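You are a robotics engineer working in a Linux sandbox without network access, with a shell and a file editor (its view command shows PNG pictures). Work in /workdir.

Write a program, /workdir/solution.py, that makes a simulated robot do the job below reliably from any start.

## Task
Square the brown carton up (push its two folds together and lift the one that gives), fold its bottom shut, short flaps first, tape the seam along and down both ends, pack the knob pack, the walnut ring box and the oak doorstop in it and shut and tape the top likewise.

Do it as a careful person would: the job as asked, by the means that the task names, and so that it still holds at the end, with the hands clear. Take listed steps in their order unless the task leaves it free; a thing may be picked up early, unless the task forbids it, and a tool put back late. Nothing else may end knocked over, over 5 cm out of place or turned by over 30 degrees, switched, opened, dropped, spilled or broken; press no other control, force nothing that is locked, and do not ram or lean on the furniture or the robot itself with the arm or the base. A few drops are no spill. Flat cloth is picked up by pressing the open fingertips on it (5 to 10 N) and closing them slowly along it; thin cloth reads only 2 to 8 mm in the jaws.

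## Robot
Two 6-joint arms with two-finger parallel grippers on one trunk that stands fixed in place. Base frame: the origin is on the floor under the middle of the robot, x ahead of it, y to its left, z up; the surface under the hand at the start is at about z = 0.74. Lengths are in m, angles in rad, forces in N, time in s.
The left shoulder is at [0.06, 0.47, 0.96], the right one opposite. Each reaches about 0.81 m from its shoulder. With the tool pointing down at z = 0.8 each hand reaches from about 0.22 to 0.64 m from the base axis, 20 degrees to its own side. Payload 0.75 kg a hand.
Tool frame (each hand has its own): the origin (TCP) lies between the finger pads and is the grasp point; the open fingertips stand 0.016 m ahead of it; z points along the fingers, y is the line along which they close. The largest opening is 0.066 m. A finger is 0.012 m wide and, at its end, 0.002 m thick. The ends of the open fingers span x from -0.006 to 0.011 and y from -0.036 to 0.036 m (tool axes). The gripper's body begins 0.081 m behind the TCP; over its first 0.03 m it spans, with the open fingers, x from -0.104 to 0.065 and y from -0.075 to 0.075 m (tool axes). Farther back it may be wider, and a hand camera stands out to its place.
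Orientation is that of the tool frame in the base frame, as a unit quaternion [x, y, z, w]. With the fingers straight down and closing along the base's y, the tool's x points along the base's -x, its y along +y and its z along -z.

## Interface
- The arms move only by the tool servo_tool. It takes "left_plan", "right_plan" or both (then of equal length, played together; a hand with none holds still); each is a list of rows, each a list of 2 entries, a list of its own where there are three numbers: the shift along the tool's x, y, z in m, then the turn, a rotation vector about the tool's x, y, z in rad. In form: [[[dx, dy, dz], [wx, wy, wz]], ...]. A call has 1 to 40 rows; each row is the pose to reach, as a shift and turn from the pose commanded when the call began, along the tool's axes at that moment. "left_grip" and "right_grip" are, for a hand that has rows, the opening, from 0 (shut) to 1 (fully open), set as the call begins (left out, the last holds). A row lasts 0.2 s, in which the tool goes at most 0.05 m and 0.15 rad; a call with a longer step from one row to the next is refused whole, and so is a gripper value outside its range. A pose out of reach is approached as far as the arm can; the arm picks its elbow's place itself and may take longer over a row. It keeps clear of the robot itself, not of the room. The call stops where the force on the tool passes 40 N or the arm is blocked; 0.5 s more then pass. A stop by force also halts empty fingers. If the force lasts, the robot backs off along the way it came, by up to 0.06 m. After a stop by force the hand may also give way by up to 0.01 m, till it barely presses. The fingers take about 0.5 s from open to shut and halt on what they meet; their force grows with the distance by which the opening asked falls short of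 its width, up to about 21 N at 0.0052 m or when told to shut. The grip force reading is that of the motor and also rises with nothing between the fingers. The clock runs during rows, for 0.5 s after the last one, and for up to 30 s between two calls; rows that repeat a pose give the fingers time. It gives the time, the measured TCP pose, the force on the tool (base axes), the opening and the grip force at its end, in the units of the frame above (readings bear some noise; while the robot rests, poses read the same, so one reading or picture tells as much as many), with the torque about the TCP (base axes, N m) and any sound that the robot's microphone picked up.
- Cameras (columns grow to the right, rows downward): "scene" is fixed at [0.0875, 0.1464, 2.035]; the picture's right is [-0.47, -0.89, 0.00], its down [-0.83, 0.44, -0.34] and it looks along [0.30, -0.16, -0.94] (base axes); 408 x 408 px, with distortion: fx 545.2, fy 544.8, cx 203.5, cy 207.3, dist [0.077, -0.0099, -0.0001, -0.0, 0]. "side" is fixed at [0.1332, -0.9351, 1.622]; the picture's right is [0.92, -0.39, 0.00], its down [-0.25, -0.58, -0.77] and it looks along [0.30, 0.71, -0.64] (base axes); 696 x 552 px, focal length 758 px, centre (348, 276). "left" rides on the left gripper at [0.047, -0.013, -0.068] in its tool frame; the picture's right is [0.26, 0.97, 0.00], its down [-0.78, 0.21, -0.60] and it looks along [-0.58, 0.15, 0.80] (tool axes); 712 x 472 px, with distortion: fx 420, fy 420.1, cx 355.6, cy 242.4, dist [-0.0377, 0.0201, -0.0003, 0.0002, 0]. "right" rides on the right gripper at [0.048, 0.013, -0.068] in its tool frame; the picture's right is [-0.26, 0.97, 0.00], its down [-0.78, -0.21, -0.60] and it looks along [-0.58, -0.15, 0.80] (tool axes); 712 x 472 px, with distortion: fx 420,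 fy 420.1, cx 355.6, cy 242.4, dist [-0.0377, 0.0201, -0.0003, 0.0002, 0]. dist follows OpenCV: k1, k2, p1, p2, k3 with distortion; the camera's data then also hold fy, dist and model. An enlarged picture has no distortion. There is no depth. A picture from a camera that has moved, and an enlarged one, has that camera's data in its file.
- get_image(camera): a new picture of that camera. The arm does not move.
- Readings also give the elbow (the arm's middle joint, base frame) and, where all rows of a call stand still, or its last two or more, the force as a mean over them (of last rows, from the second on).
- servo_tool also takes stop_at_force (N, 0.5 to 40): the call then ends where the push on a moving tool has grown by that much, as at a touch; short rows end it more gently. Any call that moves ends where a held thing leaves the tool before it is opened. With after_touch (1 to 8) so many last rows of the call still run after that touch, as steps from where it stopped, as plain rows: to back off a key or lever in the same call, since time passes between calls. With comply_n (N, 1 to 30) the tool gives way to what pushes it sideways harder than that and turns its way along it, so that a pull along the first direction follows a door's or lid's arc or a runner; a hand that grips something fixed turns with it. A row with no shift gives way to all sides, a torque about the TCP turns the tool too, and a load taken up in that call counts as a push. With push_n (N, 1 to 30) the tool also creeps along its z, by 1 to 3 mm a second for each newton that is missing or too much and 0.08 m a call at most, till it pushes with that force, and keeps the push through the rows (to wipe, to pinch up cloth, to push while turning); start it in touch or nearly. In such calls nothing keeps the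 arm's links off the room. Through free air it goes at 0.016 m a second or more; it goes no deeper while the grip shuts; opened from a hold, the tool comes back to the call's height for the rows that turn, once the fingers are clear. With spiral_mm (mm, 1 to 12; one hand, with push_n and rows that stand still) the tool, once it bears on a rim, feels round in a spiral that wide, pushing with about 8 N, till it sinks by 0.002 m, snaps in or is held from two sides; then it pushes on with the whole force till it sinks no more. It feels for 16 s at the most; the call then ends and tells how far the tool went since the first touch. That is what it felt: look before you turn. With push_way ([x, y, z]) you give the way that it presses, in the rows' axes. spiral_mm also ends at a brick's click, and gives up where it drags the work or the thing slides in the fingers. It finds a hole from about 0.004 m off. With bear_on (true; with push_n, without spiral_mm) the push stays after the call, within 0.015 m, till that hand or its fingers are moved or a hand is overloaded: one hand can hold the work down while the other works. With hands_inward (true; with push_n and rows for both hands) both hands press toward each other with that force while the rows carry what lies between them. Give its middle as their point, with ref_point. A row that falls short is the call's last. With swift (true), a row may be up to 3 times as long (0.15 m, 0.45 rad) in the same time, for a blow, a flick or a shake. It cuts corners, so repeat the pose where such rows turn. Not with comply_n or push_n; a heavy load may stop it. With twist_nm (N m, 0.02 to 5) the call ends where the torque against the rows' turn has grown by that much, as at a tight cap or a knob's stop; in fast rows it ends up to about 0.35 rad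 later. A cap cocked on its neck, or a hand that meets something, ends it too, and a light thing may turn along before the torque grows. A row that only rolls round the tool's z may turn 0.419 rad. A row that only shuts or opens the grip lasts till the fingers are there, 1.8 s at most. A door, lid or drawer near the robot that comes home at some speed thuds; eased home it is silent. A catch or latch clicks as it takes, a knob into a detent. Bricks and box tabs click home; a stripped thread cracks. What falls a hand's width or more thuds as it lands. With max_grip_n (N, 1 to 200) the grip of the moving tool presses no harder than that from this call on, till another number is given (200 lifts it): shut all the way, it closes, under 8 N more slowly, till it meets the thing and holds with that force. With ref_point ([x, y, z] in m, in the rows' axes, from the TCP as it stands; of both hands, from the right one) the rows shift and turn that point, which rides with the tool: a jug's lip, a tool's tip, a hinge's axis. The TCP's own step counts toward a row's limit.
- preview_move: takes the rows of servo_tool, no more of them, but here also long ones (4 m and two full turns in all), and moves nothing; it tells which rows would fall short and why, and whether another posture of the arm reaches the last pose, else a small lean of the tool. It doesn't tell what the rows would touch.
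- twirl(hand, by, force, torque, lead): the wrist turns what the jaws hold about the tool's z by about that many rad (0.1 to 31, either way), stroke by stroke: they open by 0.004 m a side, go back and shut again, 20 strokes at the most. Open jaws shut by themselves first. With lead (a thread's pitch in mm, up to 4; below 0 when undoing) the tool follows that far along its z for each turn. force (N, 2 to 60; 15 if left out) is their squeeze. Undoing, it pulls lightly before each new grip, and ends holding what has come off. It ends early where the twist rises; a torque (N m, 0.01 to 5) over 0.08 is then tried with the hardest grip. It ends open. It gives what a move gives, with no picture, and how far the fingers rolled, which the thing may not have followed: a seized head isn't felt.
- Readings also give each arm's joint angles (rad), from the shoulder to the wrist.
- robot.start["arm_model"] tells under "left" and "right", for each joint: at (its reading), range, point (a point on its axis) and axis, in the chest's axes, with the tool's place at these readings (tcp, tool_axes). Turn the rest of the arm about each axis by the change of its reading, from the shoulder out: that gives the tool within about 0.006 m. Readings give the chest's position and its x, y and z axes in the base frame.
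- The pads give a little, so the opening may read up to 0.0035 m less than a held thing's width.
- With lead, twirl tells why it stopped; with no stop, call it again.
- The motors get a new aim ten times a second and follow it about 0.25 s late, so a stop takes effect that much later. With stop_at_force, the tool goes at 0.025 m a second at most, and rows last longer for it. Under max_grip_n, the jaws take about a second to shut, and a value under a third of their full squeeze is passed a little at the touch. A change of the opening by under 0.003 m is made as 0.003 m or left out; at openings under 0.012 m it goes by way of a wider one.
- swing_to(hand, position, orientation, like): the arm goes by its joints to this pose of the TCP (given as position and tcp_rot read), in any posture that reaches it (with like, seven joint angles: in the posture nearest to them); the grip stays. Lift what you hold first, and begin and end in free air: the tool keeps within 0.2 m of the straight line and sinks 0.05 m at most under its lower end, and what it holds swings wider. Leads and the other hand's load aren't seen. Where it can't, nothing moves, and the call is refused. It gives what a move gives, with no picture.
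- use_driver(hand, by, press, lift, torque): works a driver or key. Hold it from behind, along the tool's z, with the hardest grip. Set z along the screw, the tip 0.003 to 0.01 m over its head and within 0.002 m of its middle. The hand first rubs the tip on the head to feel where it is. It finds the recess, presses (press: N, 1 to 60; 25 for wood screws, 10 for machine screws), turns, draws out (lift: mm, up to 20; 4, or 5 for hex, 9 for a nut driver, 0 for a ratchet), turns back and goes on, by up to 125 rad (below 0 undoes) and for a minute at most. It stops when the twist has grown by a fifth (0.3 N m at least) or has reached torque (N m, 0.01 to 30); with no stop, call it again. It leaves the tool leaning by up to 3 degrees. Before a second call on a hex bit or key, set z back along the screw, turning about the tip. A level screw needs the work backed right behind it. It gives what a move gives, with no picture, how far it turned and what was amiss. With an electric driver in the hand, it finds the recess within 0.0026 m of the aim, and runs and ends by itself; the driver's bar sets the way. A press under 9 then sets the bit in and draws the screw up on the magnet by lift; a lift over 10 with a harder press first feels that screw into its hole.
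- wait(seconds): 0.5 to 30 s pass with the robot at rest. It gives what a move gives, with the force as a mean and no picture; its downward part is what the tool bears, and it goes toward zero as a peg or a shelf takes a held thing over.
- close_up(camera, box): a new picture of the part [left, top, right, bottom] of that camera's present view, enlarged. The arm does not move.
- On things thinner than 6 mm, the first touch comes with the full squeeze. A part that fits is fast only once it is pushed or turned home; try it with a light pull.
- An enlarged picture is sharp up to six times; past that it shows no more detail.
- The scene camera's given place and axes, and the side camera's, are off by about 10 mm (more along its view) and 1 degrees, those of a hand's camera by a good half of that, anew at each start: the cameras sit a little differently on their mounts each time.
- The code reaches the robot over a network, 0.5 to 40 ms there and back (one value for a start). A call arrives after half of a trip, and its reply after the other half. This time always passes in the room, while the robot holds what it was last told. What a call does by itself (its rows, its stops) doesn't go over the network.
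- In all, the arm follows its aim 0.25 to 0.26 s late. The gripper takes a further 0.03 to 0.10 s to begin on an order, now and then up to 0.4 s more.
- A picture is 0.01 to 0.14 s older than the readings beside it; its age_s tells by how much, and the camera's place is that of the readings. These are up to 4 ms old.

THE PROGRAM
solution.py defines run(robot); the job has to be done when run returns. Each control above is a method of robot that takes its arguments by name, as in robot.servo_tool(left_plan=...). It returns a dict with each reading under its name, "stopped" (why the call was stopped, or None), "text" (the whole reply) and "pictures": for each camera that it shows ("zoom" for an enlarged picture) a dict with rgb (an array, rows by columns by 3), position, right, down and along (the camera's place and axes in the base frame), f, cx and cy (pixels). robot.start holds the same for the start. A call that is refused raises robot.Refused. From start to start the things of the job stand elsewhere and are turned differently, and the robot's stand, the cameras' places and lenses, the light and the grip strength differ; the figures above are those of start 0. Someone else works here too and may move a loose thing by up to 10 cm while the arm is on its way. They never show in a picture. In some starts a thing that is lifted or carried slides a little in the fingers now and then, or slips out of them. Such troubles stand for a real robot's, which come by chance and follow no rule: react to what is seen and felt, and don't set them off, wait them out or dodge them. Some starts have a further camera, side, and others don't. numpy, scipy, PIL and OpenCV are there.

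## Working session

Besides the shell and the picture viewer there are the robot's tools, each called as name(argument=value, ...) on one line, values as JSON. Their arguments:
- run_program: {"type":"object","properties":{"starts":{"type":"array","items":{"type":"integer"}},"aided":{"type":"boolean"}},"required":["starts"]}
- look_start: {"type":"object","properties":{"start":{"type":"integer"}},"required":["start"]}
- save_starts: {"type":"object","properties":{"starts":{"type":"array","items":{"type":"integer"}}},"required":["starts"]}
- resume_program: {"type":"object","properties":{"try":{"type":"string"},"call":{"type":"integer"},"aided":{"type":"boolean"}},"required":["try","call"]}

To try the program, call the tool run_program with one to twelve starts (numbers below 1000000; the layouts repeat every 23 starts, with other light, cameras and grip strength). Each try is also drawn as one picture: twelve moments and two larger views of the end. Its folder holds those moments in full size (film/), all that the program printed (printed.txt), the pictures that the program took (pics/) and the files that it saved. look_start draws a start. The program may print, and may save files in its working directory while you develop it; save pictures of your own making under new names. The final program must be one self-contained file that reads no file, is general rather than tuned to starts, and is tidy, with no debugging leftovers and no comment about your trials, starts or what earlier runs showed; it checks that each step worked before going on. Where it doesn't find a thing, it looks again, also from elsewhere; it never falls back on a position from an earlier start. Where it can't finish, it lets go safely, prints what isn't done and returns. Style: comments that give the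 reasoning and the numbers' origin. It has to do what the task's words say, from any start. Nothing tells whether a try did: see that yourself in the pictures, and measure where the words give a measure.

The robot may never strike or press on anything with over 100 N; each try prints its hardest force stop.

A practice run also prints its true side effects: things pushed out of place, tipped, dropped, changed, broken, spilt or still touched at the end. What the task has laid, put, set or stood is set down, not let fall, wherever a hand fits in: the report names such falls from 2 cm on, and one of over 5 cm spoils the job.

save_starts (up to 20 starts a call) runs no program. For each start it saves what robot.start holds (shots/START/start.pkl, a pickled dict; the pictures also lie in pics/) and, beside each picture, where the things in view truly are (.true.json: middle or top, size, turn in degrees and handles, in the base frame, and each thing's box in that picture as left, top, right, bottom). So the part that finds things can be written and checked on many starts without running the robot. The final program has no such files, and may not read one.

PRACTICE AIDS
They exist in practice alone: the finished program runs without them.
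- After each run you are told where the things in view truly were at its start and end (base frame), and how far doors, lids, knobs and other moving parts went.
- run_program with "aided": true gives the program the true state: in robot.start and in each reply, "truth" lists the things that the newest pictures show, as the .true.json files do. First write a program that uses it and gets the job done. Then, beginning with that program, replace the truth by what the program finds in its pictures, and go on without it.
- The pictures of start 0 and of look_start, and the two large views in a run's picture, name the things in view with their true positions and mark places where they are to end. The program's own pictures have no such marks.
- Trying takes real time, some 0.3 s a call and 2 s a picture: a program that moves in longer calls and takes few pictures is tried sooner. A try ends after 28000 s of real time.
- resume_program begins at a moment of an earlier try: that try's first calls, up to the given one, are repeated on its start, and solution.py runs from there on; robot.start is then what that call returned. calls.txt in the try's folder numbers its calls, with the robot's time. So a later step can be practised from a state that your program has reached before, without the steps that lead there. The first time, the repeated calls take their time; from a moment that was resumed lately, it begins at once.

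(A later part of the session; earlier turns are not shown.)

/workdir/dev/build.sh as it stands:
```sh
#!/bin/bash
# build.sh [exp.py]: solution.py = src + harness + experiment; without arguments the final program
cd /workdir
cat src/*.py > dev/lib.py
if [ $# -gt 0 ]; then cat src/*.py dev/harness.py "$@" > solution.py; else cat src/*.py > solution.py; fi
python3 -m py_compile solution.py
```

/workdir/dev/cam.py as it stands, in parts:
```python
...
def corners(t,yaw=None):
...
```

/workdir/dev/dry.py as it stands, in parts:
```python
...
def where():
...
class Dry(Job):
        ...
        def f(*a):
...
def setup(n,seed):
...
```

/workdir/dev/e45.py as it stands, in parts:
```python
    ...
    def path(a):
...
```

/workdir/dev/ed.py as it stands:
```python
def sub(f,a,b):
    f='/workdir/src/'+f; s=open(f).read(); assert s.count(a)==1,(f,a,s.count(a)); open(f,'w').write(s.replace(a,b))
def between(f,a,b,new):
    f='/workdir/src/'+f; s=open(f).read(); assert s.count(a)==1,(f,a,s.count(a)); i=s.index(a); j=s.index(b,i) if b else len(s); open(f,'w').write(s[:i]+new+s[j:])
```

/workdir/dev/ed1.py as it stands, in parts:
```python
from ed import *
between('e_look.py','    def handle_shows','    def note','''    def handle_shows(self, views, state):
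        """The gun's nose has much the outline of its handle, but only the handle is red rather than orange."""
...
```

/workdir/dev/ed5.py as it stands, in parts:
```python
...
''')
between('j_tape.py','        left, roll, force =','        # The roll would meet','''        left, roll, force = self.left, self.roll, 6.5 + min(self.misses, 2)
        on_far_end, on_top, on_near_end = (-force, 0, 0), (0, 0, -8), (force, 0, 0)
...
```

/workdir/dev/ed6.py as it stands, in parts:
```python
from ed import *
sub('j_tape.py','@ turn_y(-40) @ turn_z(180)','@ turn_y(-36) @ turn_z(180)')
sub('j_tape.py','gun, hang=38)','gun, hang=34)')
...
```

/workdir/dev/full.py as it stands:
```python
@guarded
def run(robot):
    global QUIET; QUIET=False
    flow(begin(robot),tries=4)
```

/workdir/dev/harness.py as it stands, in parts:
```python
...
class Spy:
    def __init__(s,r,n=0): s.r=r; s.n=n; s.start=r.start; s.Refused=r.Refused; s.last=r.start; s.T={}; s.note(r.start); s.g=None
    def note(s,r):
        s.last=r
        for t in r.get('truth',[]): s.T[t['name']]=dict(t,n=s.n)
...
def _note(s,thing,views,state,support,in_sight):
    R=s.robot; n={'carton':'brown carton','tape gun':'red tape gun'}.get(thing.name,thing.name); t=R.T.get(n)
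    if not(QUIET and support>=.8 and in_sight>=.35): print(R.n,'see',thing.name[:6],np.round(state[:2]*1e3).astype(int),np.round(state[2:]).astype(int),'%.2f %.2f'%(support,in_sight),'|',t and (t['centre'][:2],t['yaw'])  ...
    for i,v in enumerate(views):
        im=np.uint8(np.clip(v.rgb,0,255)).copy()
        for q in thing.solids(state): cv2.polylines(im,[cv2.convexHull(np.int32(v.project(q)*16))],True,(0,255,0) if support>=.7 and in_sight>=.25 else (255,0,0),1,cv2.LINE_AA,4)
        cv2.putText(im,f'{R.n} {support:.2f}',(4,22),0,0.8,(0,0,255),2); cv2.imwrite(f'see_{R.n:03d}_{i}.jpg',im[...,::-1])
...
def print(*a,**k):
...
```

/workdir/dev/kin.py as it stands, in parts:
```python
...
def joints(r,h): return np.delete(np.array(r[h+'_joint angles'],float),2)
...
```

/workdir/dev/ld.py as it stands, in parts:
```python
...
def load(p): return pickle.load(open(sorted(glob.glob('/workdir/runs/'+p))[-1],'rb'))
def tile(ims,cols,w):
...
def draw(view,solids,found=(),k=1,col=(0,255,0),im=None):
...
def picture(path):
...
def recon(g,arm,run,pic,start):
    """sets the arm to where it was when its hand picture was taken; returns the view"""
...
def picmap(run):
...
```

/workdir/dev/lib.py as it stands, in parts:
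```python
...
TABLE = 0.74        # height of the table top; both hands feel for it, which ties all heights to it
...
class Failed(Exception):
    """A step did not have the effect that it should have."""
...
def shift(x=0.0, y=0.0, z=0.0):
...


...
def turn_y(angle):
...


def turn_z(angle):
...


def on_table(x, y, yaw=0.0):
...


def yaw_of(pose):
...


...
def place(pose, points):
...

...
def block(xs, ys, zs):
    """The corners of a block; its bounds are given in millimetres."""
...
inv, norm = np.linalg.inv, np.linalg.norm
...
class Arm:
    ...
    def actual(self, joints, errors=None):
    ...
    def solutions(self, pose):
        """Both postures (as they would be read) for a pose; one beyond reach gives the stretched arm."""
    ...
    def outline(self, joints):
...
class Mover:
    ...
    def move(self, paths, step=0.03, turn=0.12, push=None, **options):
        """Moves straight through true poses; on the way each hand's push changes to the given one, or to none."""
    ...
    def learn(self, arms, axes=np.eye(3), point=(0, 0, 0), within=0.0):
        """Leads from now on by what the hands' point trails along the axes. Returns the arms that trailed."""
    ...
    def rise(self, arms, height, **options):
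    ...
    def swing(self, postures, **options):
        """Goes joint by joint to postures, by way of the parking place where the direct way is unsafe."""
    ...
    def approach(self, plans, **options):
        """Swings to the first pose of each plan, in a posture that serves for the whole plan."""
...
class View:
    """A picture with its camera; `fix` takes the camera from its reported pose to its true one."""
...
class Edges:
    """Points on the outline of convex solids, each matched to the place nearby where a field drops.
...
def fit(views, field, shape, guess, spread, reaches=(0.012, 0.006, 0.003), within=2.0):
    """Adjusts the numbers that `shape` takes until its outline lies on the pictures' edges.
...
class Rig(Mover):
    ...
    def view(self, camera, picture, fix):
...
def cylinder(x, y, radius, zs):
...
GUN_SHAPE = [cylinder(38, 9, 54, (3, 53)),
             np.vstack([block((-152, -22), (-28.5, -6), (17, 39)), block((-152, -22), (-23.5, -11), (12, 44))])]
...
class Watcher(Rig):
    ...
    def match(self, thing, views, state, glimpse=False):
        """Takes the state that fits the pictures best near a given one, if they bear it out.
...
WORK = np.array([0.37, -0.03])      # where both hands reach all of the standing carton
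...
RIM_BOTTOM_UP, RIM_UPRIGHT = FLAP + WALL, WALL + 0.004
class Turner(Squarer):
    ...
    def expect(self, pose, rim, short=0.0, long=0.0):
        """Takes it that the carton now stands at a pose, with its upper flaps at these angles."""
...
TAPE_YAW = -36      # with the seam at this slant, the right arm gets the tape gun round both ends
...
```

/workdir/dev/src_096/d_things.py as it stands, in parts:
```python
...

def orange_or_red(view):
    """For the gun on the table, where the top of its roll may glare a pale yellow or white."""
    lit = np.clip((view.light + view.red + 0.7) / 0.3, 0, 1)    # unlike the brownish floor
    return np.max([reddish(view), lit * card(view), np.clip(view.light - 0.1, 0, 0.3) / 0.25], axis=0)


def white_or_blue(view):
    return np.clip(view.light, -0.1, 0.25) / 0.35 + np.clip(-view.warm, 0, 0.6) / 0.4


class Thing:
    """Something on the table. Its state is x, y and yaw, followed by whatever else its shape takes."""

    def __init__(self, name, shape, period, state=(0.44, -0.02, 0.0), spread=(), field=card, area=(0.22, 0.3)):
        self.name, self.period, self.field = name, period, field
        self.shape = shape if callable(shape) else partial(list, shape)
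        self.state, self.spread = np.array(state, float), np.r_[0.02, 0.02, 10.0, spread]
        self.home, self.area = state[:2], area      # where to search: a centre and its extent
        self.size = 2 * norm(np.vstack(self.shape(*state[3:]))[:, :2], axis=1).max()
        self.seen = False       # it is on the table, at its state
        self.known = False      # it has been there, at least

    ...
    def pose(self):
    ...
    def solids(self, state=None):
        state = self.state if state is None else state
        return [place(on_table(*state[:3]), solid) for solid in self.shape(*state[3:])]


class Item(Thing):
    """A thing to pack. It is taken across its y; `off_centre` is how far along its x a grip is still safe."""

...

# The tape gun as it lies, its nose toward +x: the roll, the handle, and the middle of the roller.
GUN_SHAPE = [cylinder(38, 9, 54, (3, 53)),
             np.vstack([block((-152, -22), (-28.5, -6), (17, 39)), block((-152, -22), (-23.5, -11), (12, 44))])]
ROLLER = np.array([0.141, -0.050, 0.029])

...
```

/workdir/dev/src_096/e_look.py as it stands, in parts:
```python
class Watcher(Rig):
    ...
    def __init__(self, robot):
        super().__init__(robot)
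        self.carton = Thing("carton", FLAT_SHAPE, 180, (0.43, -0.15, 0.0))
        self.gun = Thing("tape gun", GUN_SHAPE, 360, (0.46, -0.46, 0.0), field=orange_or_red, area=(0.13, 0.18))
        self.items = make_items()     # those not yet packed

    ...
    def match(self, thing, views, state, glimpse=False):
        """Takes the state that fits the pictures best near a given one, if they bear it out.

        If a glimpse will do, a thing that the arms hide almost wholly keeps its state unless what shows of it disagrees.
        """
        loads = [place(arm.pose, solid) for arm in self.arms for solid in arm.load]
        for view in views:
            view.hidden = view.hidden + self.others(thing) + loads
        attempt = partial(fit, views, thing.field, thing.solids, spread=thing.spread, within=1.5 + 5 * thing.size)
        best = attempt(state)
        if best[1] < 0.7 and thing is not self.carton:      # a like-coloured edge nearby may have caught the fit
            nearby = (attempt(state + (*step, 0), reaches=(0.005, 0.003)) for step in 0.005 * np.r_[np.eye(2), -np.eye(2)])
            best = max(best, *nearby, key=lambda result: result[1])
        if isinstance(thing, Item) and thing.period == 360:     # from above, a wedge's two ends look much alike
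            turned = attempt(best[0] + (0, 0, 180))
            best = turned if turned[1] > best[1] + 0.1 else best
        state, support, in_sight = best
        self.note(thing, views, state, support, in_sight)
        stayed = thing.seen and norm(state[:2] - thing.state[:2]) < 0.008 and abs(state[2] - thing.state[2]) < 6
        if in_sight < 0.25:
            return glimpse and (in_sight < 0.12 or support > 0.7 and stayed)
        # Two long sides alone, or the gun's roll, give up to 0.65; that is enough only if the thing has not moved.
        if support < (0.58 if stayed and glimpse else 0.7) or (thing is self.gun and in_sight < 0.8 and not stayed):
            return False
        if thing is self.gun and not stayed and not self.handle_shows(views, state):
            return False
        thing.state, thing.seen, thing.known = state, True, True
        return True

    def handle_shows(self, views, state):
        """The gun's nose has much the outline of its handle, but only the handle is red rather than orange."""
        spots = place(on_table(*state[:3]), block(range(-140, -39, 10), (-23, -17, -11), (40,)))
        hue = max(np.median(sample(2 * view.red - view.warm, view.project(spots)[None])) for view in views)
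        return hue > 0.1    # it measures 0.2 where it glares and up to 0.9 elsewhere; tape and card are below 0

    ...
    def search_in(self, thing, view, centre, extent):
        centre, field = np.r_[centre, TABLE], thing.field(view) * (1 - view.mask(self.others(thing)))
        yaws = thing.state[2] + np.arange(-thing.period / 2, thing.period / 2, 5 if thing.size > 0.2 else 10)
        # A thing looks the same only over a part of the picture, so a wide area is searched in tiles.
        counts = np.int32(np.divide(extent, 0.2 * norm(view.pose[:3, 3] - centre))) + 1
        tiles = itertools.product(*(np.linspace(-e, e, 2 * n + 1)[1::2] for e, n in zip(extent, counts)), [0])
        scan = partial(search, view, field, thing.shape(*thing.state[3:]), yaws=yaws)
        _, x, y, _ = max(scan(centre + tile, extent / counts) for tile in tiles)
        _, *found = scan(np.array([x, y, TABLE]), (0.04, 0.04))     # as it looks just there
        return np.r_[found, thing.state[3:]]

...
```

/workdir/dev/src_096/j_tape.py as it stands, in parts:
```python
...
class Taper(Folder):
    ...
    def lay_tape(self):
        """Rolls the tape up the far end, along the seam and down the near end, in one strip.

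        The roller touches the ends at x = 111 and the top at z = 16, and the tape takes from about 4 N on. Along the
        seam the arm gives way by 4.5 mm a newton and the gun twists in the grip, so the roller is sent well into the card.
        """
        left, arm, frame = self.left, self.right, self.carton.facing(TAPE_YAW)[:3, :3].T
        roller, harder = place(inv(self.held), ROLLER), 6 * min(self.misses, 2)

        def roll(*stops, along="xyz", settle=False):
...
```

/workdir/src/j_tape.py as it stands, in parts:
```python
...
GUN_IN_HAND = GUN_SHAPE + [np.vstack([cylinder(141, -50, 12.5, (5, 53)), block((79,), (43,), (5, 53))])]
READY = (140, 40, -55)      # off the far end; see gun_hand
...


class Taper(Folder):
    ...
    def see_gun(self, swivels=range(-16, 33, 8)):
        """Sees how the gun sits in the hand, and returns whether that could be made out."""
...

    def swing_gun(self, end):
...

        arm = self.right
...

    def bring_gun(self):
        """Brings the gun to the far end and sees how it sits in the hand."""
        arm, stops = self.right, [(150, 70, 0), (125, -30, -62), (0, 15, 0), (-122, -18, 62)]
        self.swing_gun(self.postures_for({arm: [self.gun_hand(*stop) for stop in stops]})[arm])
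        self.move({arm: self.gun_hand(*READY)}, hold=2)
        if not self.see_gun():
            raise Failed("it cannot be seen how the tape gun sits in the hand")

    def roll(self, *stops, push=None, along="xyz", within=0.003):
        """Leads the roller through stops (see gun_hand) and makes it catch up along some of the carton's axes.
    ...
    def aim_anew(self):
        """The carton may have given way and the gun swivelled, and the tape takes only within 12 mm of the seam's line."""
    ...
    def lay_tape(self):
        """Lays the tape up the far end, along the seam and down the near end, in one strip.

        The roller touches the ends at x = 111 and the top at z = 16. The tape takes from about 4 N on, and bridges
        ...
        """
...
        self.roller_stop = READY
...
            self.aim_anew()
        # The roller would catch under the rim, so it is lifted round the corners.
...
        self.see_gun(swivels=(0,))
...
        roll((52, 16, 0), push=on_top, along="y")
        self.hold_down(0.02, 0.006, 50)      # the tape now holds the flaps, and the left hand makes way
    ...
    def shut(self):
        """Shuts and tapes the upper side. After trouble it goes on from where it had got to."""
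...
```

```bash
cd /workdir/dev; cat > /tmp/e1.py <<'E'
from ed import *
between('j_tape.py','    def swing_gun(self, end):','    def bring_gun(self):','''    def swing_gun(self, end):
        """Swings to a posture. On the way the gun is turned low over the table, nose down so that it does not swivel."""
        def way(turn):
            hands = [TURNING_PLACE @ turn_z(first + share * turn) @ turn_y(66) @ self.held for share in np.linspace(0.15, 0.85, 4)]
            return [arm.posture, *(max(arm.solutions(hand), key=lambda joints: joints[4] * end[4]) for hand in hands), end]

        arm = self.right
        first, last = (yaw_of(arm.actual(joints) @ inv(self.held) @ turn_y(-90)) for joints in (arm.posture, end))
        ways = [way((last - first) % whole) for whole in (360, -360)]      # the wrist allows only one way round
        for posture in min(ways, key=lambda postures: np.abs(np.diff(postures, axis=0)).sum())[1:]:
            self.swing({arm: np.clip(posture, *arm.limits.T)}, hold=0)

''')
sub('j_tape.py','READY = (140, 40, -55)      # off the far end; see gun_hand\n','READY = (140, 40, -55)      # off the far end; see gun_hand\nTURNING_PLACE = shift(0.43, -0.35, TABLE + 0.25)    # there the nose passes over things that are set aside\n')
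between('j_tape.py','        left, roll, force = self.left, self.roll, 6.5','        roll((52, 16, 0)','''        left, roll, force = self.left, self.roll, 6 + 0.5 * min(self.misses, 2)
        on_far_end, on_top, on_near_end = (-force, 0, 0), (0, 0, -8), (force + 0.5, 0, 0)
        self.roller_stop = READY
        roll((135, 5, -60), within=0.008)
        # Rolled upward, the gun would droop in the grip, so the far end is dabbed twice.
        for z, lean in ((-37, -60), (-11, -62)):
            roll((120, z, lean), within=0.004)
            roll((111, z, lean), push=on_far_end, along="y")
            roll((121, z, lean), along="")
            self.aim_anew()
        # The roller would catch under the rim, so it is lifted round the corners.
        roll((117, 22, -45), (100, 27, -20), (94, 27, -5), within=0.006)
        self.see_gun(swivels=(0,))
        roll((90, 24, -5), within=0.004)
        roll((90, 16, -5), push=on_top, along="y")
''')
sub('j_tape.py','"""Rolls the tape up the far end, along the seam','"""Lays the tape up the far end, along the seam')
E
PYTHONPATH=. python3 /tmp/e1.py; cd ..; dev/build.sh dev/full.py; cd dev; cat > t5.py <<'E'
from dry import *
pl=Dry.play
S=[]
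def spy(s,postures,**k):
    w=where()
    if 'swing_gun' in w and s.right in postures and s.right.load:
        for q in postures[s.right]:
            G=s.right.actual(q)@inv(s.held); S.append((np.degrees(np.arccos(G[2,2])),s.right.outline(q)[:,2].min(),s.right.outline(q)[:,0].max(),*G[:3,3],*q[3:]))
    pl(s,postures,**k)
Dry.play=spy
def one(n):
  for rim in (RIM_BOTTOM_UP,RIM_UPRIGHT):
    S.clear()
    g=setup(n,int(sys.argv[1])); g.items=[]; g.expect(on_table(*WORK-.008,TAPE_YAW),rim,85,65); g.moved=None; g.misses=n%3
    try: g.shut()
    except Failed as e: print(n,'FAIL',[f.name for f in traceback.extract_tb(e.__traceback__)][2:],e); continue
    A=np.array(S)
    if rim==RIM_BOTTOM_UP or {k for k in g.hits if k[0]!='stand'}: print(n,len(A),'slope',A[:,0].min().round(),'low',A[:,1].min().round(3),'far',A[:,2].max().round(3),'x',A[:,3].min().round(2),'y',A[:,4].min().round(2),'z',np.median(A[:,5]).round(2),'q5',A[:,7].min().round(1),{k:round(v*1e3) for k,v in g.hits.items() if k[0]!='stand' or 'swing' in k[1]},flush=True)
from multiprocessing import Pool
Pool(2).map(one,range(23),1)
E
OMP_NUM_THREADS=1 python3 t5.py 0
```

```text
1 90 slope 58.0 low 0.824 far 0.59 x 0.37 y -0.44 z 0.99 q5 0.9 {}
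0 89 slope 58.0 low 0.826 far 0.59 x 0.37 y -0.45 z 0.99 q5 0.9 {}
3 73 slope 56.0 low 0.834 far 0.59 x 0.37 y -0.42 z 0.99 q5 0.9 {}
2 91 slope 58.0 low 0.827 far 0.59 x 0.37 y -0.39 z 0.99 q5 0.9 {}
4 90 slope 58.0 low 0.824 far 0.59 x 0.37 y -0.45 z 0.99 q5 0.8 {}
5 92 slope 56.0 low 0.831 far 0.59 x 0.37 y -0.4 z 0.99 q5 0.8 {}
6 93 slope 57.0 low 0.832 far 0.59 x 0.37 y -0.53 z 0.99 q5 0.8 {}
7 89 slope 57.0 low 0.832 far 0.59 x 0.37 y -0.43 z 0.99 q5 0.9 {}
8 92 slope 58.0 low 0.832 far 0.59 x 0.37 y -0.5 z 0.99 q5 0.8 {}
9 94 slope 58.0 low 0.826 far 0.595 x 0.37 y -0.53 z 0.99 q5 0.7 {}
10 94 slope 58.0 low 0.822 far 0.59 x 0.37 y -0.49 z 0.99 q5 0.9 {}
11 89 slope 55.0 low 0.832 far 0.59 x 0.37 y -0.45 z 0.99 q5 0.8 {}
12 92 slope 58.0 low 0.825 far 0.59 x 0.37 y -0.49 z 0.99 q5 0.8 {}
13 92 slope 58.0 low 0.825 far 0.59 x 0.37 y -0.45 z 0.99 q5 0.9 {}
14 90 slope 52.0 low 0.832 far 0.625 x 0.37 y -0.43 z 0.99 q5 0.6 {}
15 89 slope 58.0 low 0.827 far 0.59 x 0.37 y -0.43 z 0.99 q5 0.8 {}
16 94 slope 53.0 low 0.832 far 0.595 x 0.37 y -0.54 z 0.99 q5 0.7 {}
17 94 slope 58.0 low 0.823 far 0.59 x 0.37 y -0.48 z 0.99 q5 0.8 {}
18 71 slope 57.0 low 0.833 far 0.59 x 0.37 y -0.37 z 0.99 q5 0.9 {}
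19 91 slope 57.0 low 0.832 far 0.59 x 0.37 y -0.41 z 0.99 q5 0.9 {}
20 91 slope 58.0 low 0.827 far 0.59 x 0.37 y -0.5 z 0.99 q5 0.9 {}
21 94 slope 53.0 low 0.832 far 0.594 x 0.37 y -0.52 z 0.99 q5 0.8 {}
22 92 slope 58.0 low 0.827 far 0.59 x 0.37 y -0.41 z 0.99 q5 0.9 {}
```

```bash
cd /workdir/dev; cat hue.py; ls ../shots | tr '\n' ' '
```

```text
from ld import *
import re,os
for d in sorted(glob.glob('/workdir/runs/09[456]_*')):
    run=os.path.basename(d); st=int(run.split('start')[1])
    pk=sorted(glob.glob(d+'/at_*.pkl'),key=lambda p:int(p.split('_')[-1][:-4]))
    if not pk: continue
    try: g=pickle.load(open(pk[0],'rb'))
    except Exception as e: print(run,e); continue
    out=[]; pm=picmap(run) or {}
    for l in open(d+'/log.txt'):
        m=re.match(r'(\d+) see tape g \[ *(-?\d+) +(-?\d+)\] \[ *(-?\d+)\] ([\d.]+) ([\d.]+) \| \(\[(.*), (.*)\], (.*)\)',l)
        if not m: continue
        n=int(m[1]); s=np.array([float(m[2])/1e3,float(m[3])/1e3,float(m[4])]); sup=float(m[5]); t=np.array([float(m[7]),float(m[8]),float(m[9])])
        if sup<0.6: continue
        good=norm(s[:2]-t[:2])<0.02 and abs(wrap(s[2]-t[2]))<10
        if 'zoom' in pm.get(n,''):
            v=View(picture(f'{run}/pics/{pm[n]}'),g.scene_fix,g.scene.tint); k='z'
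        elif 'right' in pm.get(n,''):
            try: v=recon(g,g.right,run,pm[n].split('_')[0],st); k='h'
            except Exception as e: continue
        else: continue
        spots=place(on_table(*s),block(range(-140,-39,10),(-23,-17,-11),(40,)))
        px=v.project(spots)[None]
        hue=np.median(sample(2*v.red-v.warm,px)); red=np.median(sample(v.red,px))
        out.append(f"{'' if good else 'BAD'}{k}{hue:.2f}")
    print(run,' '.join(out[:12]))
0 1 10 11 12 13 14 15 16 17 18 19 2 20 21 22 23 24 25 26 27 28 29 3 30 31 32 33 34 35 36 37 38 39 4 40 41 42 5 6 7 8 9 
```

```bash
cd /workdir/dev; cat > hub.py <<'E'
from ld import *
import re,os
from multiprocessing import Pool
def pink(view): return np.clip(2*view.red-view.warm+0.05,0,0.35)/0.25
def data(d):
    run=os.path.basename(d); st=int(run.split('start')[1])
    pk=sorted(glob.glob(d+'/at_*.pkl'),key=lambda p:int(p.split('_')[-1][:-4]))
    if not pk: return
    g=pickle.load(open(pk[0],'rb')); pm=picmap(run) or {}; cnt={'z':0,'h':0}
    for l in open(d+'/log.txt'):
        m=re.match(r'(\d+) see tape g \[ *(-?\d+) +(-?\d+)\] \[ *(-?\d+)\] ([\d.]+) ([\d.]+) \| \(\[(.*), (.*)\], (.*)\)',l)
        if not m: continue
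        n=int(m[1]); s=np.array([float(m[2])/1e3,float(m[3])/1e3,float(m[4])]); sup=float(m[5]); t=np.array([float(m[7]),float(m[8]),float(m[9])])
        if norm(s[:2]-t[:2])>0.03: continue
        if 'zoom' in pm.get(n,''):
            v=View(picture(f'{run}/pics/{pm[n]}'),g.scene_fix,g.scene.tint); k='z'
        elif 'right' in pm.get(n,''):
            try: v=recon(g,g.right,run,pm[n].split('_')[0],st if st<43 else st%23); k='h'
            except Exception as e: continue
        else: continue
        cnt[k]+=1
        if cnt[k]<=2: yield run,k,v,s,sup,t
SH=lambda r=35,z=55:[cylinder(38,9,r,(z,)),GUN_SHAPE[1]]
def one(d):
    out=[]
    for run,k,v,s,sup,t in data(d):
        sol=lambda x,S=SH():[place(on_table(*x[:3]),q) for q in S]
        f,su,ins=fit([v],pink,sol,t+(0.005,-0.004,3),np.array([.02,.02,10]),within=3.2)
        e=lambda x:'%d,%d,%d'%(*np.round((x-t)*(1e3,1e3,1)),)
        out.append(f"{k} {sup:.2f} {e(s)} > {su:.2f} {e(f)}")
    return os.path.basename(d)+' '+' | '.join(out)
if __name__=='__main__':
    for l in Pool(2).map(one,sorted(glob.glob('/workdir/runs/09[69]_*'))): print(l)
E
OMP_NUM_THREADS=1 python3 hub.py
```

```text
096_start21 z 0.94 3,-4,0 > 0.69 2,-6,0 | h 0.94 -4,-1,0 > 0.93 -6,-1,0 | z 0.93 0,-3,0 > 0.69 1,-6,0
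096_start23 h 0.97 -1,3,1 > 0.92 -2,2,1 | z 0.69 1,-3,1 > 0.73 0,-5,1 | z 0.66 1,-3,1 > 0.73 1,-5,1 | h 0.94 -1,2,1 > 0.93 -2,2,1
096_start28 z 0.94 -1,1,0 > 0.66 -1,1,1 | z 0.91 -1,0,0 > 0.68 -1,2,0
096_start32 h 0.94 1,1,0 > 0.93 1,0,0 | z 0.90 7,-4,0 > 0.70 1,0,2 | h 0.94 1,2,1 > 0.95 1,1,0 | z 0.91 7,-4,0 > 0.71 1,-1,1
096_start33 z 0.94 3,-2,-1 > 0.83 3,-3,-1 | z 0.91 3,-2,0 > 0.82 3,-3,-1 | h 0.96 1,-3,0 > 0.97 5,-4,-1 | h 0.94 1,-3,0 > 0.88 0,-3,0
096_start34 h 0.94 -2,-5,-1 > 0.93 2,-4,-1 | z 0.92 -1,-7,0 > 0.55 -2,-6,0 | h 0.95 -1,-5,-1 > 0.99 3,-4,-1 | z 0.90 -2,-7,-1 > 0.57 -2,-3,0
096_start35 h 0.96 1,-4,0 > 0.99 5,-4,0 | z 0.91 2,-1,0 > 0.75 2,-2,0 | h 0.98 1,-4,0 > 0.98 5,-4,0 | z 0.91 2,-1,0 > 0.77 2,-2,0
096_start36 z 0.93 -2,1,0 > 0.76 -2,2,0 | h 0.94 -2,0,0 > 0.88 2,0,0 | z 0.94 -3,2,0 > 0.82 -2,1,-1
096_start37 z 0.95 5,2,1 > 0.63 5,1,1 | z 0.94 5,2,1 > 0.66 5,1,1 | h 0.98 6,3,1 > 0.91 4,2,1
096_start38 z 0.85 1,1,0 > 0.71 2,-1,0 | z 0.82 1,1,0 > 0.75 2,-1,0
096_start39 z 0.93 -8,-8,-1 > 0.78 -7,-10,-1 | h 0.94 -7,-9,-1 > 0.88 -5,-9,-1 | z 0.93 -8,-7,-1 > 0.76 -6,-9,-1 | h 0.95 -7,-8,-1 > 0.90 -4,-9,-1
096_start40 h 0.96 8,2,1 > 0.92 6,2,2 | z 0.94 9,4,0 > 0.79 8,1,0 | h 0.98 8,2,1 > 0.91 6,2,1 | z 0.95 8,4,0 > 0.77 8,1,0
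099_start28 z 0.93 -2,3,0 > 0.72 -1,3,1 | h 0.91 -1,0,0 > 0.99 4,0,0 | z 0.93 -2,1,0 > 0.71 -1,3,0
099_start32 h 0.93 1,1,0 > 0.91 1,0,0 | z 0.88 7,-3,0 > 0.64 1,0,2 | z 0.86 6,-3,0 > 0.74 1,1,2
099_start38 z 0.86 1,1,0 > 0.74 2,0,0 | h 0.95 2,5,0 > 0.92 1,4,0 | z 0.83 0,1,1 > 0.71 1,-1,0 | h 0.96 2,4,1 > 0.92 1,3,1
099_start39 z 0.95 -6,-8,-1 > 0.74 -7,-9,-1 | h 0.94 -7,-8,-1 > 0.82 -5,-9,-1 | z 0.90 -7,-8,-1 > 0.74 -6,-10,-1
099_start40 h 0.94 8,2,1 > 0.89 7,3,2 | z 0.93 9,3,0 > 0.76 8,1,0 | h 0.98 8,2,1 > 0.89 6,2,1 | z 0.93 9,3,0 > 0.76 8,1,0
099_start41 h 0.98 -6,1,0 > 0.93 -7,1,0 | z 0.95 -3,-1,0 > 0.65 -4,-2,0 | h 0.98 -5,1,0 > 0.91 -7,1,-1 | z 0.93 -4,-2,0 > 0.71 -4,-3,0
099_start42 h 0.93 -4,3,1 > 0.85 1,3,0 | z 0.88 -4,1,1 > 0.80 -2,1,0 | h 0.90 -4,3,1 > 0.84 1,3,0 | z 0.92 -4,0,1 > 0.78 -2,0,0
099_start43 h 0.94 -3,1,1 > 0.86 -4,-1,0
099_start44 h 0.95 -3,1,0 > 0.92 -4,0,0 | z 0.92 0,-1,0 > 0.74 -1,0,0 | h 0.93 -3,2,0 > 0.91 -4,1,0 | z 0.91 0,-2,-1 > 0.69 0,0,-1
099_start45 z 0.65 0,-3,0 > 0.76 0,-4,0 | z 0.63 0,-3,0 > 0.77 0,-4,0
099_start46 z 0.92 5,1,1 > 0.81 5,-1,1 | h 0.95 4,2,1 > 0.93 3,1,1 | z 0.92 6,1,1 > 0.78 5,0,1
099_start47 h 0.94 -7,-5,-1 > 0.99 -4,-5,-1 | z 0.89 -7,-4,-2 > 0.62 -5,-5,-1 | z 0.86 -8,-4,-2 > 0.65 -6,-4,0
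```

```bash
cd /workdir/dev; cat > hub2.py <<'E'
from hub import *
ims=[]
for d in ('096_start34','099_start45','099_start47'):
    for run,k,v,s,sup,t in data('/workdir/runs/'+d):
        if k!='z': continue
        sol=lambda x,S=SH():[place(on_table(*x[:3]),q) for q in S]
        f,su,ins=fit([v],pink,sol,t+(0.005,-0.004,3),np.array([.02,.02,10]),within=3.2)
        e=Edges(v,pink(v),sol(f),0.003)
        ims+= [draw(v,sol(f),e.found),np.dstack([pink(v)*180]*3)]; break
tile(ims[::2]+ims[1::2],3,420)
E
python3 hub2.py
```

```text
(no output)
```

View /workdir/dev/m.png

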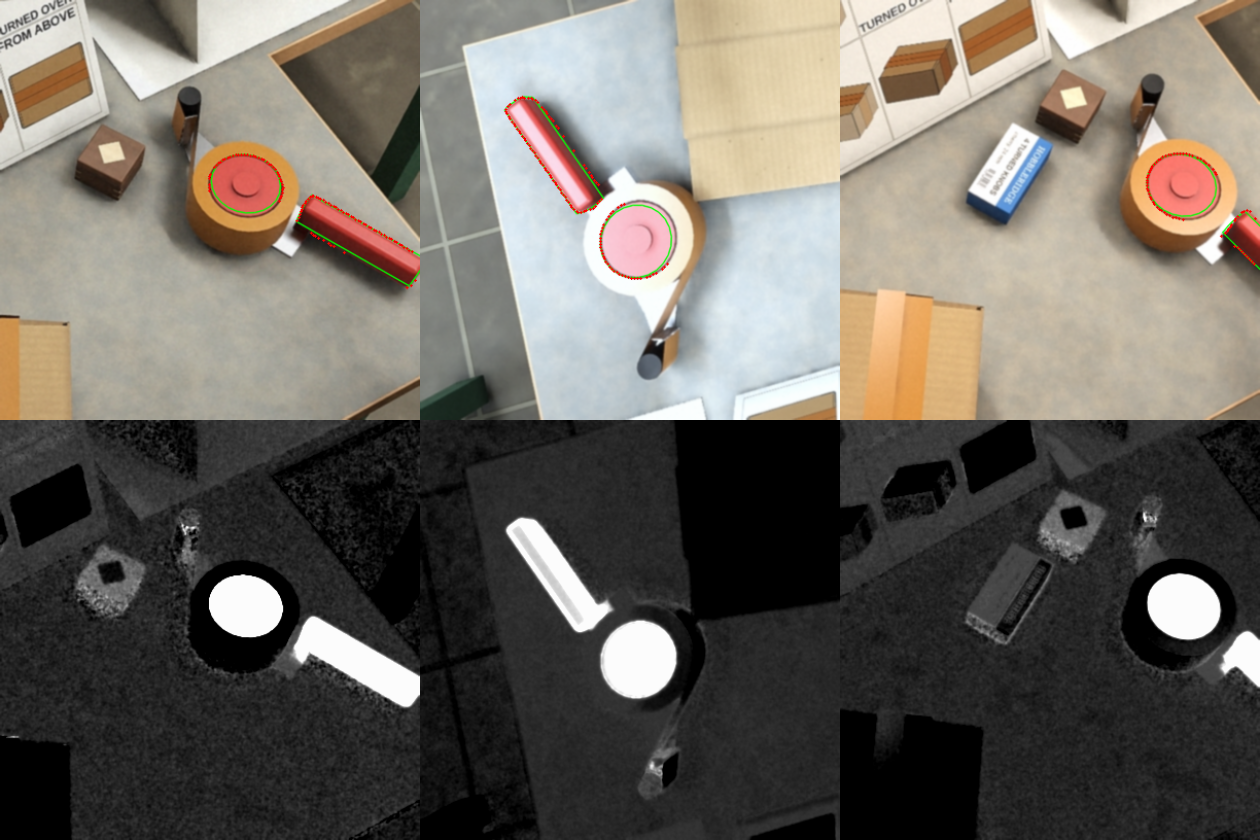

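```bash
cd /workdir/dev; cat > hub3.py <<'E'
from hub import *
D=[x for d in sorted(glob.glob('/workdir/runs/09[569]_*')) for x in data(d)]
print(len(D))
def shape(r,p,q): return [cylinder(38,9,r,(52,55)),np.vstack([block((-152-p,-22+q),(-28.5-p,-6+p),(17,39)),block((-152-p,-22+q),(-23.5-p,-11+p),(12,44))])]
def one(a):
    r,p,q,top=a; S=shape(r,p,q); R={'z':[],'h':[]}
    fld=lambda v:np.clip(2*v.red-v.warm,0,top)/(top*.7)
    for run,k,v,s,sup,t in D:
        f,su,ins=fit([v],fld,lambda x:[place(on_table(*x[:3]),q) for q in S],t+(0.005,-0.004,3),np.array([.02,.02,10]),within=3.1)
        d=np.r_[turn_z(-t[2])[:2,:2]@(f-s)[:2]*1e3,f[2]-s[2]]; R[k].append((su,*d))
    return a,[(k,np.percentile(np.array(x)[:,0],(0,10,50)).round(2),np.median(np.array(x)[:,1:],0).round(1),np.array(x)[:,1:].std(0).round(1)) for k,x in R.items()]
for a,r in Pool(2).map(one,[(37,1,1,.35),(38,1,2,.35),(38,1.5,3,.35),(37.5,1,2,.5),(37.5,0.5,2,.7),(38.5,1,2,.5)]): print(a,*[' '.join(map(str,x)) for x in r],sep=' | ')
E
OMP_NUM_THREADS=1 python3 hub3.py
```

```text
112
(37, 1, 1, 0.35) | z [0.88 0.91 0.93] [-0.5  0.7  0.3] [1.1 1.5 0.7] | h [0.91 0.94 0.98] [ 1.3 -0.6 -0.3] [1.  0.6 0.5]
(38, 1, 2, 0.35) | z [0.74 0.85 0.91] [-0.3  0.2 -0. ] [1.3 2.  2.3] | h [0.92 0.95 0.97] [ 1.9 -0.9 -0.5] [0.7 0.6 0.4]
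(38, 1.5, 3, 0.35) | z [0.73 0.81 0.88] [-0.4  0.3  0.1] [1.3 2.  2.3] | h [0.84 0.92 0.95] [ 1.3 -1.2 -0.7] [0.7 0.8 0.5]
(37.5, 1, 2, 0.5) | z [0.79 0.85 0.91] [-0.4  0.3  0.2] [1.2 1.9 2. ] | h [0.85 0.9  0.95] [ 1.4 -0.8 -0.5] [0.7 0.7 0.5]
(37.5, 0.5, 2, 0.7) | z [0.74 0.79 0.89] [-0.4  0.2  0.1] [1.3 2.  2.3] | h [0.88 0.91 0.96] [ 1.4 -0.8 -0.5] [0.7 0.6 0.4]
(38.5, 1, 2, 0.5) | z [0.58 0.7  0.78] [ 0.1  0.2 -0.2] [1.6 2.4 3.1] | h [0.85 0.92 0.95] [ 1.9 -1.2 -0.7] [0.7 0.7 0.5]
```

```bash
cd /workdir/dev; cat > /tmp/e2.py <<'E'
from ed import *
between('d_things.py','def orange_or_red(view):','def white_or_blue','''def crimson(view):
    """The gun's hub and handle are red rather than orange: 0.2 where they glare, up to 0.9; tape and card are below 0."""
    return np.clip(2 * view.red - view.warm, 0, 0.35) / 0.25


''')
sub('d_things.py','''spread=(), field=card, area=(0.22, 0.3)):
''','''spread=(), field=card, marks=None, area=(0.22, 0.3)):
''')
sub('d_things.py','''        self.shape = shape if callable(shape) else partial(list, shape)
''','''        self.shape = shape if callable(shape) else partial(list, shape)
        self.marks = partial(list, marks) if marks else self.shape      # the parts that its field shows
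''')
sub('d_things.py','''        return [place(on_table(*state[:3]), solid) for solid in self.shape(*state[3:])]
''','''        return [place(on_table(*state[:3]), solid) for solid in self.shape(*state[3:])]

    def outline(self, state):
        return [place(on_table(*state[:3]), solid) for solid in self.marks(*state[3:])]
''')
sub('d_things.py','''# The tape gun as it lies, its nose toward +x: the roll, the handle, and the middle of the roller.
''','''# The tape gun as it lies, its nose toward +x: roll and handle; hub and handle as they show; the middle of the roller.
''')
sub('d_things.py','''ROLLER = ''','''GUN_MARKS = [cylinder(39, 9, 37, (52, 55)),
             np.vstack([block((-152, -20), (-29.5, -5), (17, 39)), block((-152, -20), (-24.5, -10), (12, 44))])]
ROLLER = ''')
sub('e_look.py','field=orange_or_red, area','field=crimson, marks=GUN_MARKS, area')
sub('e_look.py','thing.field, thing.solids, spread','thing.field, thing.outline, spread')
sub('e_look.py','field, thing.shape(*thing.state[3:]), yaws','field, thing.marks(*thing.state[3:]), yaws')
between('e_look.py','        # Two long sides alone','        thing.state, thing.seen, thing.known','''        # Two long sides alone give up to 0.65, and the gun's hub alone tells no yaw; that will do only for what has not moved.
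        if support < (0.58 if stayed and glimpse else 0.7) or (thing is self.gun and in_sight < 0.7 and not stayed):
            return False
''')
between('e_look.py','    def handle_shows','    def note','')
E
PYTHONPATH=. python3 /tmp/e2.py; sed -i 's/for q in thing.solids(state): cv2.polylines/for q in thing.outline(state): cv2.polylines/' harness.py; cd ..; dev/build.sh dev/full.py; cd dev; grep -n "orange_or_red\|handle_shows" ../src/*.py; cat > hub4.py <<'E'
from ld import *
import re,os
from multiprocessing import Pool
def one(d):
    run=os.path.basename(d); st=int(run.split('start')[1]); pm=picmap(run) or {}
    pk=sorted(glob.glob(d+'/at_*.pkl'),key=lambda p:int(p.split('_')[-1][:-4])); g=pickle.load(open(pk[0],'rb'))
    g.gun=Thing("tape gun", GUN_SHAPE, 360, (0.46, -0.46, 0.0), field=crimson, marks=GUN_MARKS, area=(0.13, 0.18))
    for t in (g.carton,*g.items): t.seen=False
    g.note=lambda *a:res.append((a[2].round(3),round(a[3],2),round(a[4],2))); out=[]; T=None
    for l in open(d+'/log.txt'):
        m=re.match(r'(\d+) see tape g .*\| \(\[(.*), (.*)\], (.*)\)',l)
        if m: T=np.array([float(m[i]) for i in (2,3,4)]); break
    for l in open(d+'/log.txt'):
        if l.startswith('== survey'): break
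        m=re.match(r'(\d+) see tape g',l)
        if not m: continue
        n=int(m[1]); res=[]; g.gun.seen=False; g.gun.state=np.array([.46,-.46,0.])
        if 'zoom' in pm[n]:
            if out: continue
            w=View(picture(f'{run}/pics/{pm[n-1]}'),g.scene_fix,g.scene.tint); s=g.search_in(g.gun,w,g.gun.home,g.gun.area); v=w; k='z'
        else:
            a=g.right if 'right' in pm[n] else g.left
            v=recon(g,a,run,pm[n].split('_')[0],st if st<43 else st%23); s=g.search_in(g.gun,v,(0.44,round(a.pose[1,3],2)),(0.22,0.2)); k='h'
        ok=g.match(g.gun,[v],s); out.append(f"{k} {ok} {((res[0][0]-T)*(1e3,1e3,1)).round().astype(int)} {res[0][1]} {res[0][2]}")
        if len(out)>4: break
    return run+' '+' | '.join(out)
for l in Pool(2).map(one,sorted(glob.glob('/workdir/runs/09[69]_*'))): print(l)
E
OMP_NUM_THREADS=1 python3 hub4.py
```

```text
multiprocessing.pool.RemoteTraceback: 
"""
Traceback (most recent call last):
  File "/workdir/dev/hub4.py", line 6, in one
    pk=sorted(glob.glob(d+'/at_*.pkl'),key=lambda p:int(p.split('_')[-1][:-4])); g=pickle.load(open(pk[0],'rb'))
                                                                                   ~~~~~~~~~~~^^^^^^^^^^^^^^^^^^
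AttributeError: Can't get attribute 'orange_or_red' on <module 'lib' from '/workdir/dev/lib.py'>
"""

The above exception was the direct cause of the following exception:

Traceback (most recent call last):
  File "/workdir/dev/hub4.py", line 27, in <module>
    for l in Pool(2).map(one,sorted(glob.glob('/workdir/runs/09[69]_*'))): print(l)
             ~~~~~~~~~~~^^^^^^^^^^^^^^^^^^^^^^^^^^^^^^^^^^^^^^^^^^^^^^^^^
AttributeError: Can't get attribute 'orange_or_red' on <module 'lib' from '/workdir/dev/lib.py'>
```

```bash
cd /workdir/dev; echo "lib.orange_or_red=lib.crimson" >> ld.py; OMP_NUM_THREADS=1 python3 hub4.py 2>&1 | tail -30; sed -n '/def survey/,/^    def [a-t]/p;/def feel_table/,/^    def /p' ../src/*.py | head -90; grep -B6 -A3 -n "feel_table" ../runs/099_start39/trace.txt | head -50 | cut -c1-150
```

```text
multiprocessing.pool.RemoteTraceback: 
"""
Traceback (most recent call last):
  File "/workdir/dev/hub4.py", line 18, in one
    if 'zoom' in pm[n]:
                 ~~^^^
KeyError: 59
"""

The above exception was the direct cause of the following exception:

Traceback (most recent call last):
  File "/workdir/dev/hub4.py", line 27, in <module>
    for l in Pool(2).map(one,sorted(glob.glob('/workdir/runs/09[69]_*'))): print(l)
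             ~~~~~~~~~~~^^^^^^^^^^^^^^^^^^^^^^^^^^^^^^^^^^^^^^^^^^^^^^^^^
KeyError: 59
    def survey(self):
        """Finds everything, and which part of the table is there to set things on."""
        for thing in (self.carton, self.gun, *self.items):
            self.find(thing)
        self.park()
        # The things have been laid out well clear of the stands.
        self.left.far = self.right.far = far = max(self.left.far, np.vstack(self.others(None))[:, 0].max() + 0.025)
        x, y, _ = Plan.points().T.swapaxes(1, 2)
        self.table = self.table_top(self.overview()) & (x > 0.282) & (x < far - 0.009) & (y > self.gun.state[1])
        self.feel_table()

    def table_top(self, view):
    def feel_table(self):
        """Lowers each shut hand on a bare spot until it stays behind, which ties the heights of arms and camera to the table."""
        touches = []
        for arm in self.arms:
            spots = Plan.points()[self.table & ~Plan.covered(self.others(None), 1.0, 0.035)]
            spots = (shift(*spot) @ DOWN for spot in spots[np.argsort(norm(spots - (*WORK, TABLE), axis=1))])
            spot = next(spot for spot in spots if norm(arm.wrist(spot)) < arm.REACH - 0.02)
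            self.approach({arm: [shift(z=0.1) @ spot, spot]}, grip=0.0)
            self.move({arm: shift(z=0.025) @ spot})
            self.learn([arm])
            self.move({arm: shift(z=0.008) @ spot}, step=0.006)
            while arm.pose[2, 3] - arm.goal[2, 3] < 0.006:
                if arm.goal[2, 3] < TABLE - 0.03:
                    raise Failed("the table is not felt")
                self.rise([arm], -0.004)
            touches.append((arm, arm.joints, inv(arm.nominal(arm.joints)) @ arm.reading))
            self.debug("felt %.4f" % arm.pose[2, 3])
            self.rise([arm], 0.1)
            self.park(arm)
            for thing in (self.carton, *self.items):
                self.find(thing)
            if (Plan.covered(self.others(None), 1.0, 0.018) & Plan.covered([spot[None, :3, 3]])).any():
                raise Failed("something has been put where the table was to be felt")
        self.touches = touches
        self.solve()

    @staticmethod
    def over(hand):
73-73 close zoom<find
74-74 close zoom<close_view
75-75 get_i overview<survey
76-76 servo swing<bend_over l [329 699 1353] c[-3 -2 8] F[1 -1 0] w66
77-77 swing bend_over<swing
78-78 servo swing<approach l [349 17 829] c[3 -5 11] F[-4 7 0] w0
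79:79 servo feel_table<survey l [351 13 759] c[1 -1 6] F[0 -2 1] w0
80:80 servo feel_table<survey l [350 15 744] c[4 -4 9] F[-3 3 1] w0
81:81 servo rise<feel_table l [349 15 742] c[4 -5 7] F[-3 6 5] w0
82:82 servo rise<feel_table l [349 15 742] c[4 -5 3] F[-5 10 9] w0
83:83 servo rise<feel_table l [349 15 742] c[4 -5 -1] F[-9 12 16] w0
84:84 servo rise<feel_table l [347 18 815] c[6 -7 26] F[-1 2 -3] w0
85-85 servo swing<park l [233 615 1035] c[-1 1 2] F[3 0 2] w0
86-86 close zoom<close_view
87-87 close zoom<close_view
88-88 close zoom<close_view
89-89 close zoom<close_view
90-90 servo swing<approach r [349 7 828] c[3 5 12] F[-5 -8 0] w0 [box [335 1 759] 33 t0]
91:91 servo feel_table<survey r [355 18 781] c[-3 -6 -16] F[1 0 21] w0 [box [339 8 759] 33 t0]
92:92 servo feel_table<survey r [359 25 782] c[-10 -18 -49] F[-1 -1 0] w0 [box [343 17 759] 33 t0]
93-93 close zoom<shot
94-94 wait let_go<_dlg
95-95 servo let_go<_dlg r [355 18 832] c[3 5 16] F[0 -1 -2] w0
--
100-100 close zoom<close_view
101-101 close zoom<close_view
102-102 close zoom<find
103-103 close zoom<close_view
104-104 get_i overview<survey
105-105 servo swing<approach l [305 -32 827] c[-1 -8 13] F[-4 8 0] w0
106:106 servo feel_table<survey l [306 -35 757] c[-2 -5 7] F[1 0 3] w0
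107:107 servo feel_table<survey l [306 -34 743] c[-4 -11 11] F[-3 6 1] w0
108:108 servo rise<feel_table l [306 -34 742] c[-3 -11 7] F[-5 11 6] w0
109:109 servo rise<feel_table l [306 -34 742] c[-4 -11 4] F[-5 14 10] w0
110:110 servo rise<feel_table l [305 -34 742] c[-3 -11 0] F[-8 16 16] w0
111:111 servo rise<feel_table l [305 -32 813] c[-2 -12 28] F[-1 0 -2] w0
112-112 servo swing<park l [217 601 1035] c[-2 0 -3] F[3 1 2] w0
113-113 close zoom<close_view
114-114 close zoom<close_view
115-115 close zoom<close_view
116-116 close zoom<close_view
117-117 servo swing<approach r [351 -62 842] c[1 2 -2] F[-4 -4 0] w0
118:118 servo feel_table<survey r [355 -56 770] c[-3 -4 -5] F[1 1 2] w0
119:119 servo feel_table<survey r [353 -60 749] c[-3 -4 -6] F[1 0 2] w0
120:120 servo rise<feel_table r [353 -60 744] c[-3 -4 -6] F[0 -1 2] w0
121:121 servo rise<feel_table r [353 -60 743] c[-3 -4 -8] F[0 -2 8] w0
122:122 servo rise<feel_table r [353 -60 743] c[-3 -4 -13] F[-4 -5 14] w0
123:123 servo rise<feel_table r [347 -68 819] c[2 5 12] F[0 -1 -3] w0
124-124 servo swing<park r [260 -635 1041] c[-2 0 5] F[2 -2 2] w0
125-125 close zoom<close_view
```

```bash
cd /workdir/dev; cat > /tmp/e3.py <<'E'
from ed import *
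between('f_items.py','            self.approach({arm: [shift(z=0.1) @ spot, spot]}, grip=0.0)','            touches.append','''            self.approach({arm: [shift(z=0.1) @ spot, spot]}, grip=0.0)
            self.move({arm: shift(z=0.058) @ spot})     # no thing is this tall, in case one is put there
            self.learn([arm])
            while arm.pose[2, 3] - arm.goal[2, 3] < 0.006:
                if arm.goal[2, 3] < TABLE - 0.03:
                    raise Failed("the table is not felt")
                self.rise([arm], -0.008 if arm.goal[2, 3] > TABLE + 0.01 else -0.004)
''')
E
PYTHONPATH=. python3 /tmp/e3.py; cd ..; dev/build.sh dev/full.py; cd dev; sed -i "s/        if not m: continue\n        n=int/XX/; s/n=int(m\[1\]); res=\[\];/n=int(m[1]); res=[]\n        if n not in pm: continue\n        pass;/" hub4.py; OMP_NUM_THREADS=1 python3 hub4.py 2>&1 | tail -30
```

```text
096_start21 z True [ 1 -4  1] 0.91 1.0
096_start23 z True [ 0 -2  1] 0.93 1.0
096_start28 z True [-2  2  1] 0.87 1.0
096_start32 z False [  4  34 -53] 0.35 0.89
096_start33 z True [ 1 -2  0] 0.89 1.0
096_start34 z True [-4 -5  1] 0.88 0.91
096_start35 z True [0 0 0] 0.91 0.98
096_start36 z True [-4  2  0] 0.95 0.88
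096_start37 z True [4 2 1] 0.95 1.0
096_start38 z True [0 1 1] 0.95 1.0
096_start39 z False [-6 -9 -2] 0.33 1.0
096_start40 z True [7 3 1] 0.94 1.0
099_start28 z True [-3  3  1] 0.9 1.0
099_start32 z False [ 77   2 137] 0.59 0.59
099_start38 z True [-1  1  1] 0.94 1.0
099_start39 z False [-7 -8 -1] 0.37 1.0
099_start40 z True [7 3 1] 0.92 1.0
099_start41 z True [-5 -1  1] 0.95 1.0
099_start42 z True [-5  1  1] 0.96 1.0
099_start43 z True [-2  4  0] 0.89 1.0
099_start44 z True [-2  0  0] 0.93 0.81
099_start45 z True [-2 -3  1] 0.94 1.0
099_start46 z True [4 1 1] 0.93 1.0
099_start47 z False [ 10  43 -83] 0.42 1.0
```

```bash
cd /workdir/dev; cat > hub5.py <<'E'
from ld import *
import re,os
ims=[];f=[]
for run in ('099_start32','099_start39','099_start47'):
    d='/workdir/runs/'+run; pm=picmap(run)
    pk=sorted(glob.glob(d+'/at_*.pkl'),key=lambda p:int(p.split('_')[-1][:-4])); g=pickle.load(open(pk[0],'rb'))
    L=[l for l in open(d+'/log.txt') if 'see tape g' in l][:3]; print(*L)
    n=int(L[0].split()[0]); w=View(picture(f'{run}/pics/{pm[n-1]}'),g.scene_fix,g.scene.tint); ims.append(w.rgb); f.append(np.dstack([crimson(w)*180]*3))
tile(ims+f,3,420)
E
python3 hub5.py
```

```text
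50 see tape g [ 483 -502] [-48] 0.73 0.57 | 
 52 see tape g [522 103] [-162] 0.25 1.00 | 
 54 see tape g [ 483 -502] [-48] 0.71 0.57 | 

59 see tape g [ 629 -631] [-47] 0.30 0.57 | ([0.434, -0.561], 10.0)
 61 see tape g [327  94] [-137] 0.10 1.00 | ([0.434, -0.561], 10.0)
 63 see tape g [ 632 -428] [-15] 0.37 0.92 | ([0.434, -0.561], 10.0)

56 see tape g [ 430 -386] [-63] 0.69 0.79 | ([0.425, -0.424], 10.0)
 58 see tape g [433 213] [-181] 0.24 1.00 | ([0.425, -0.424], 10.0)
 60 see tape g [ 436 -382] [-74] 0.74 0.72 | ([0.425, -0.424], 10.0)
```

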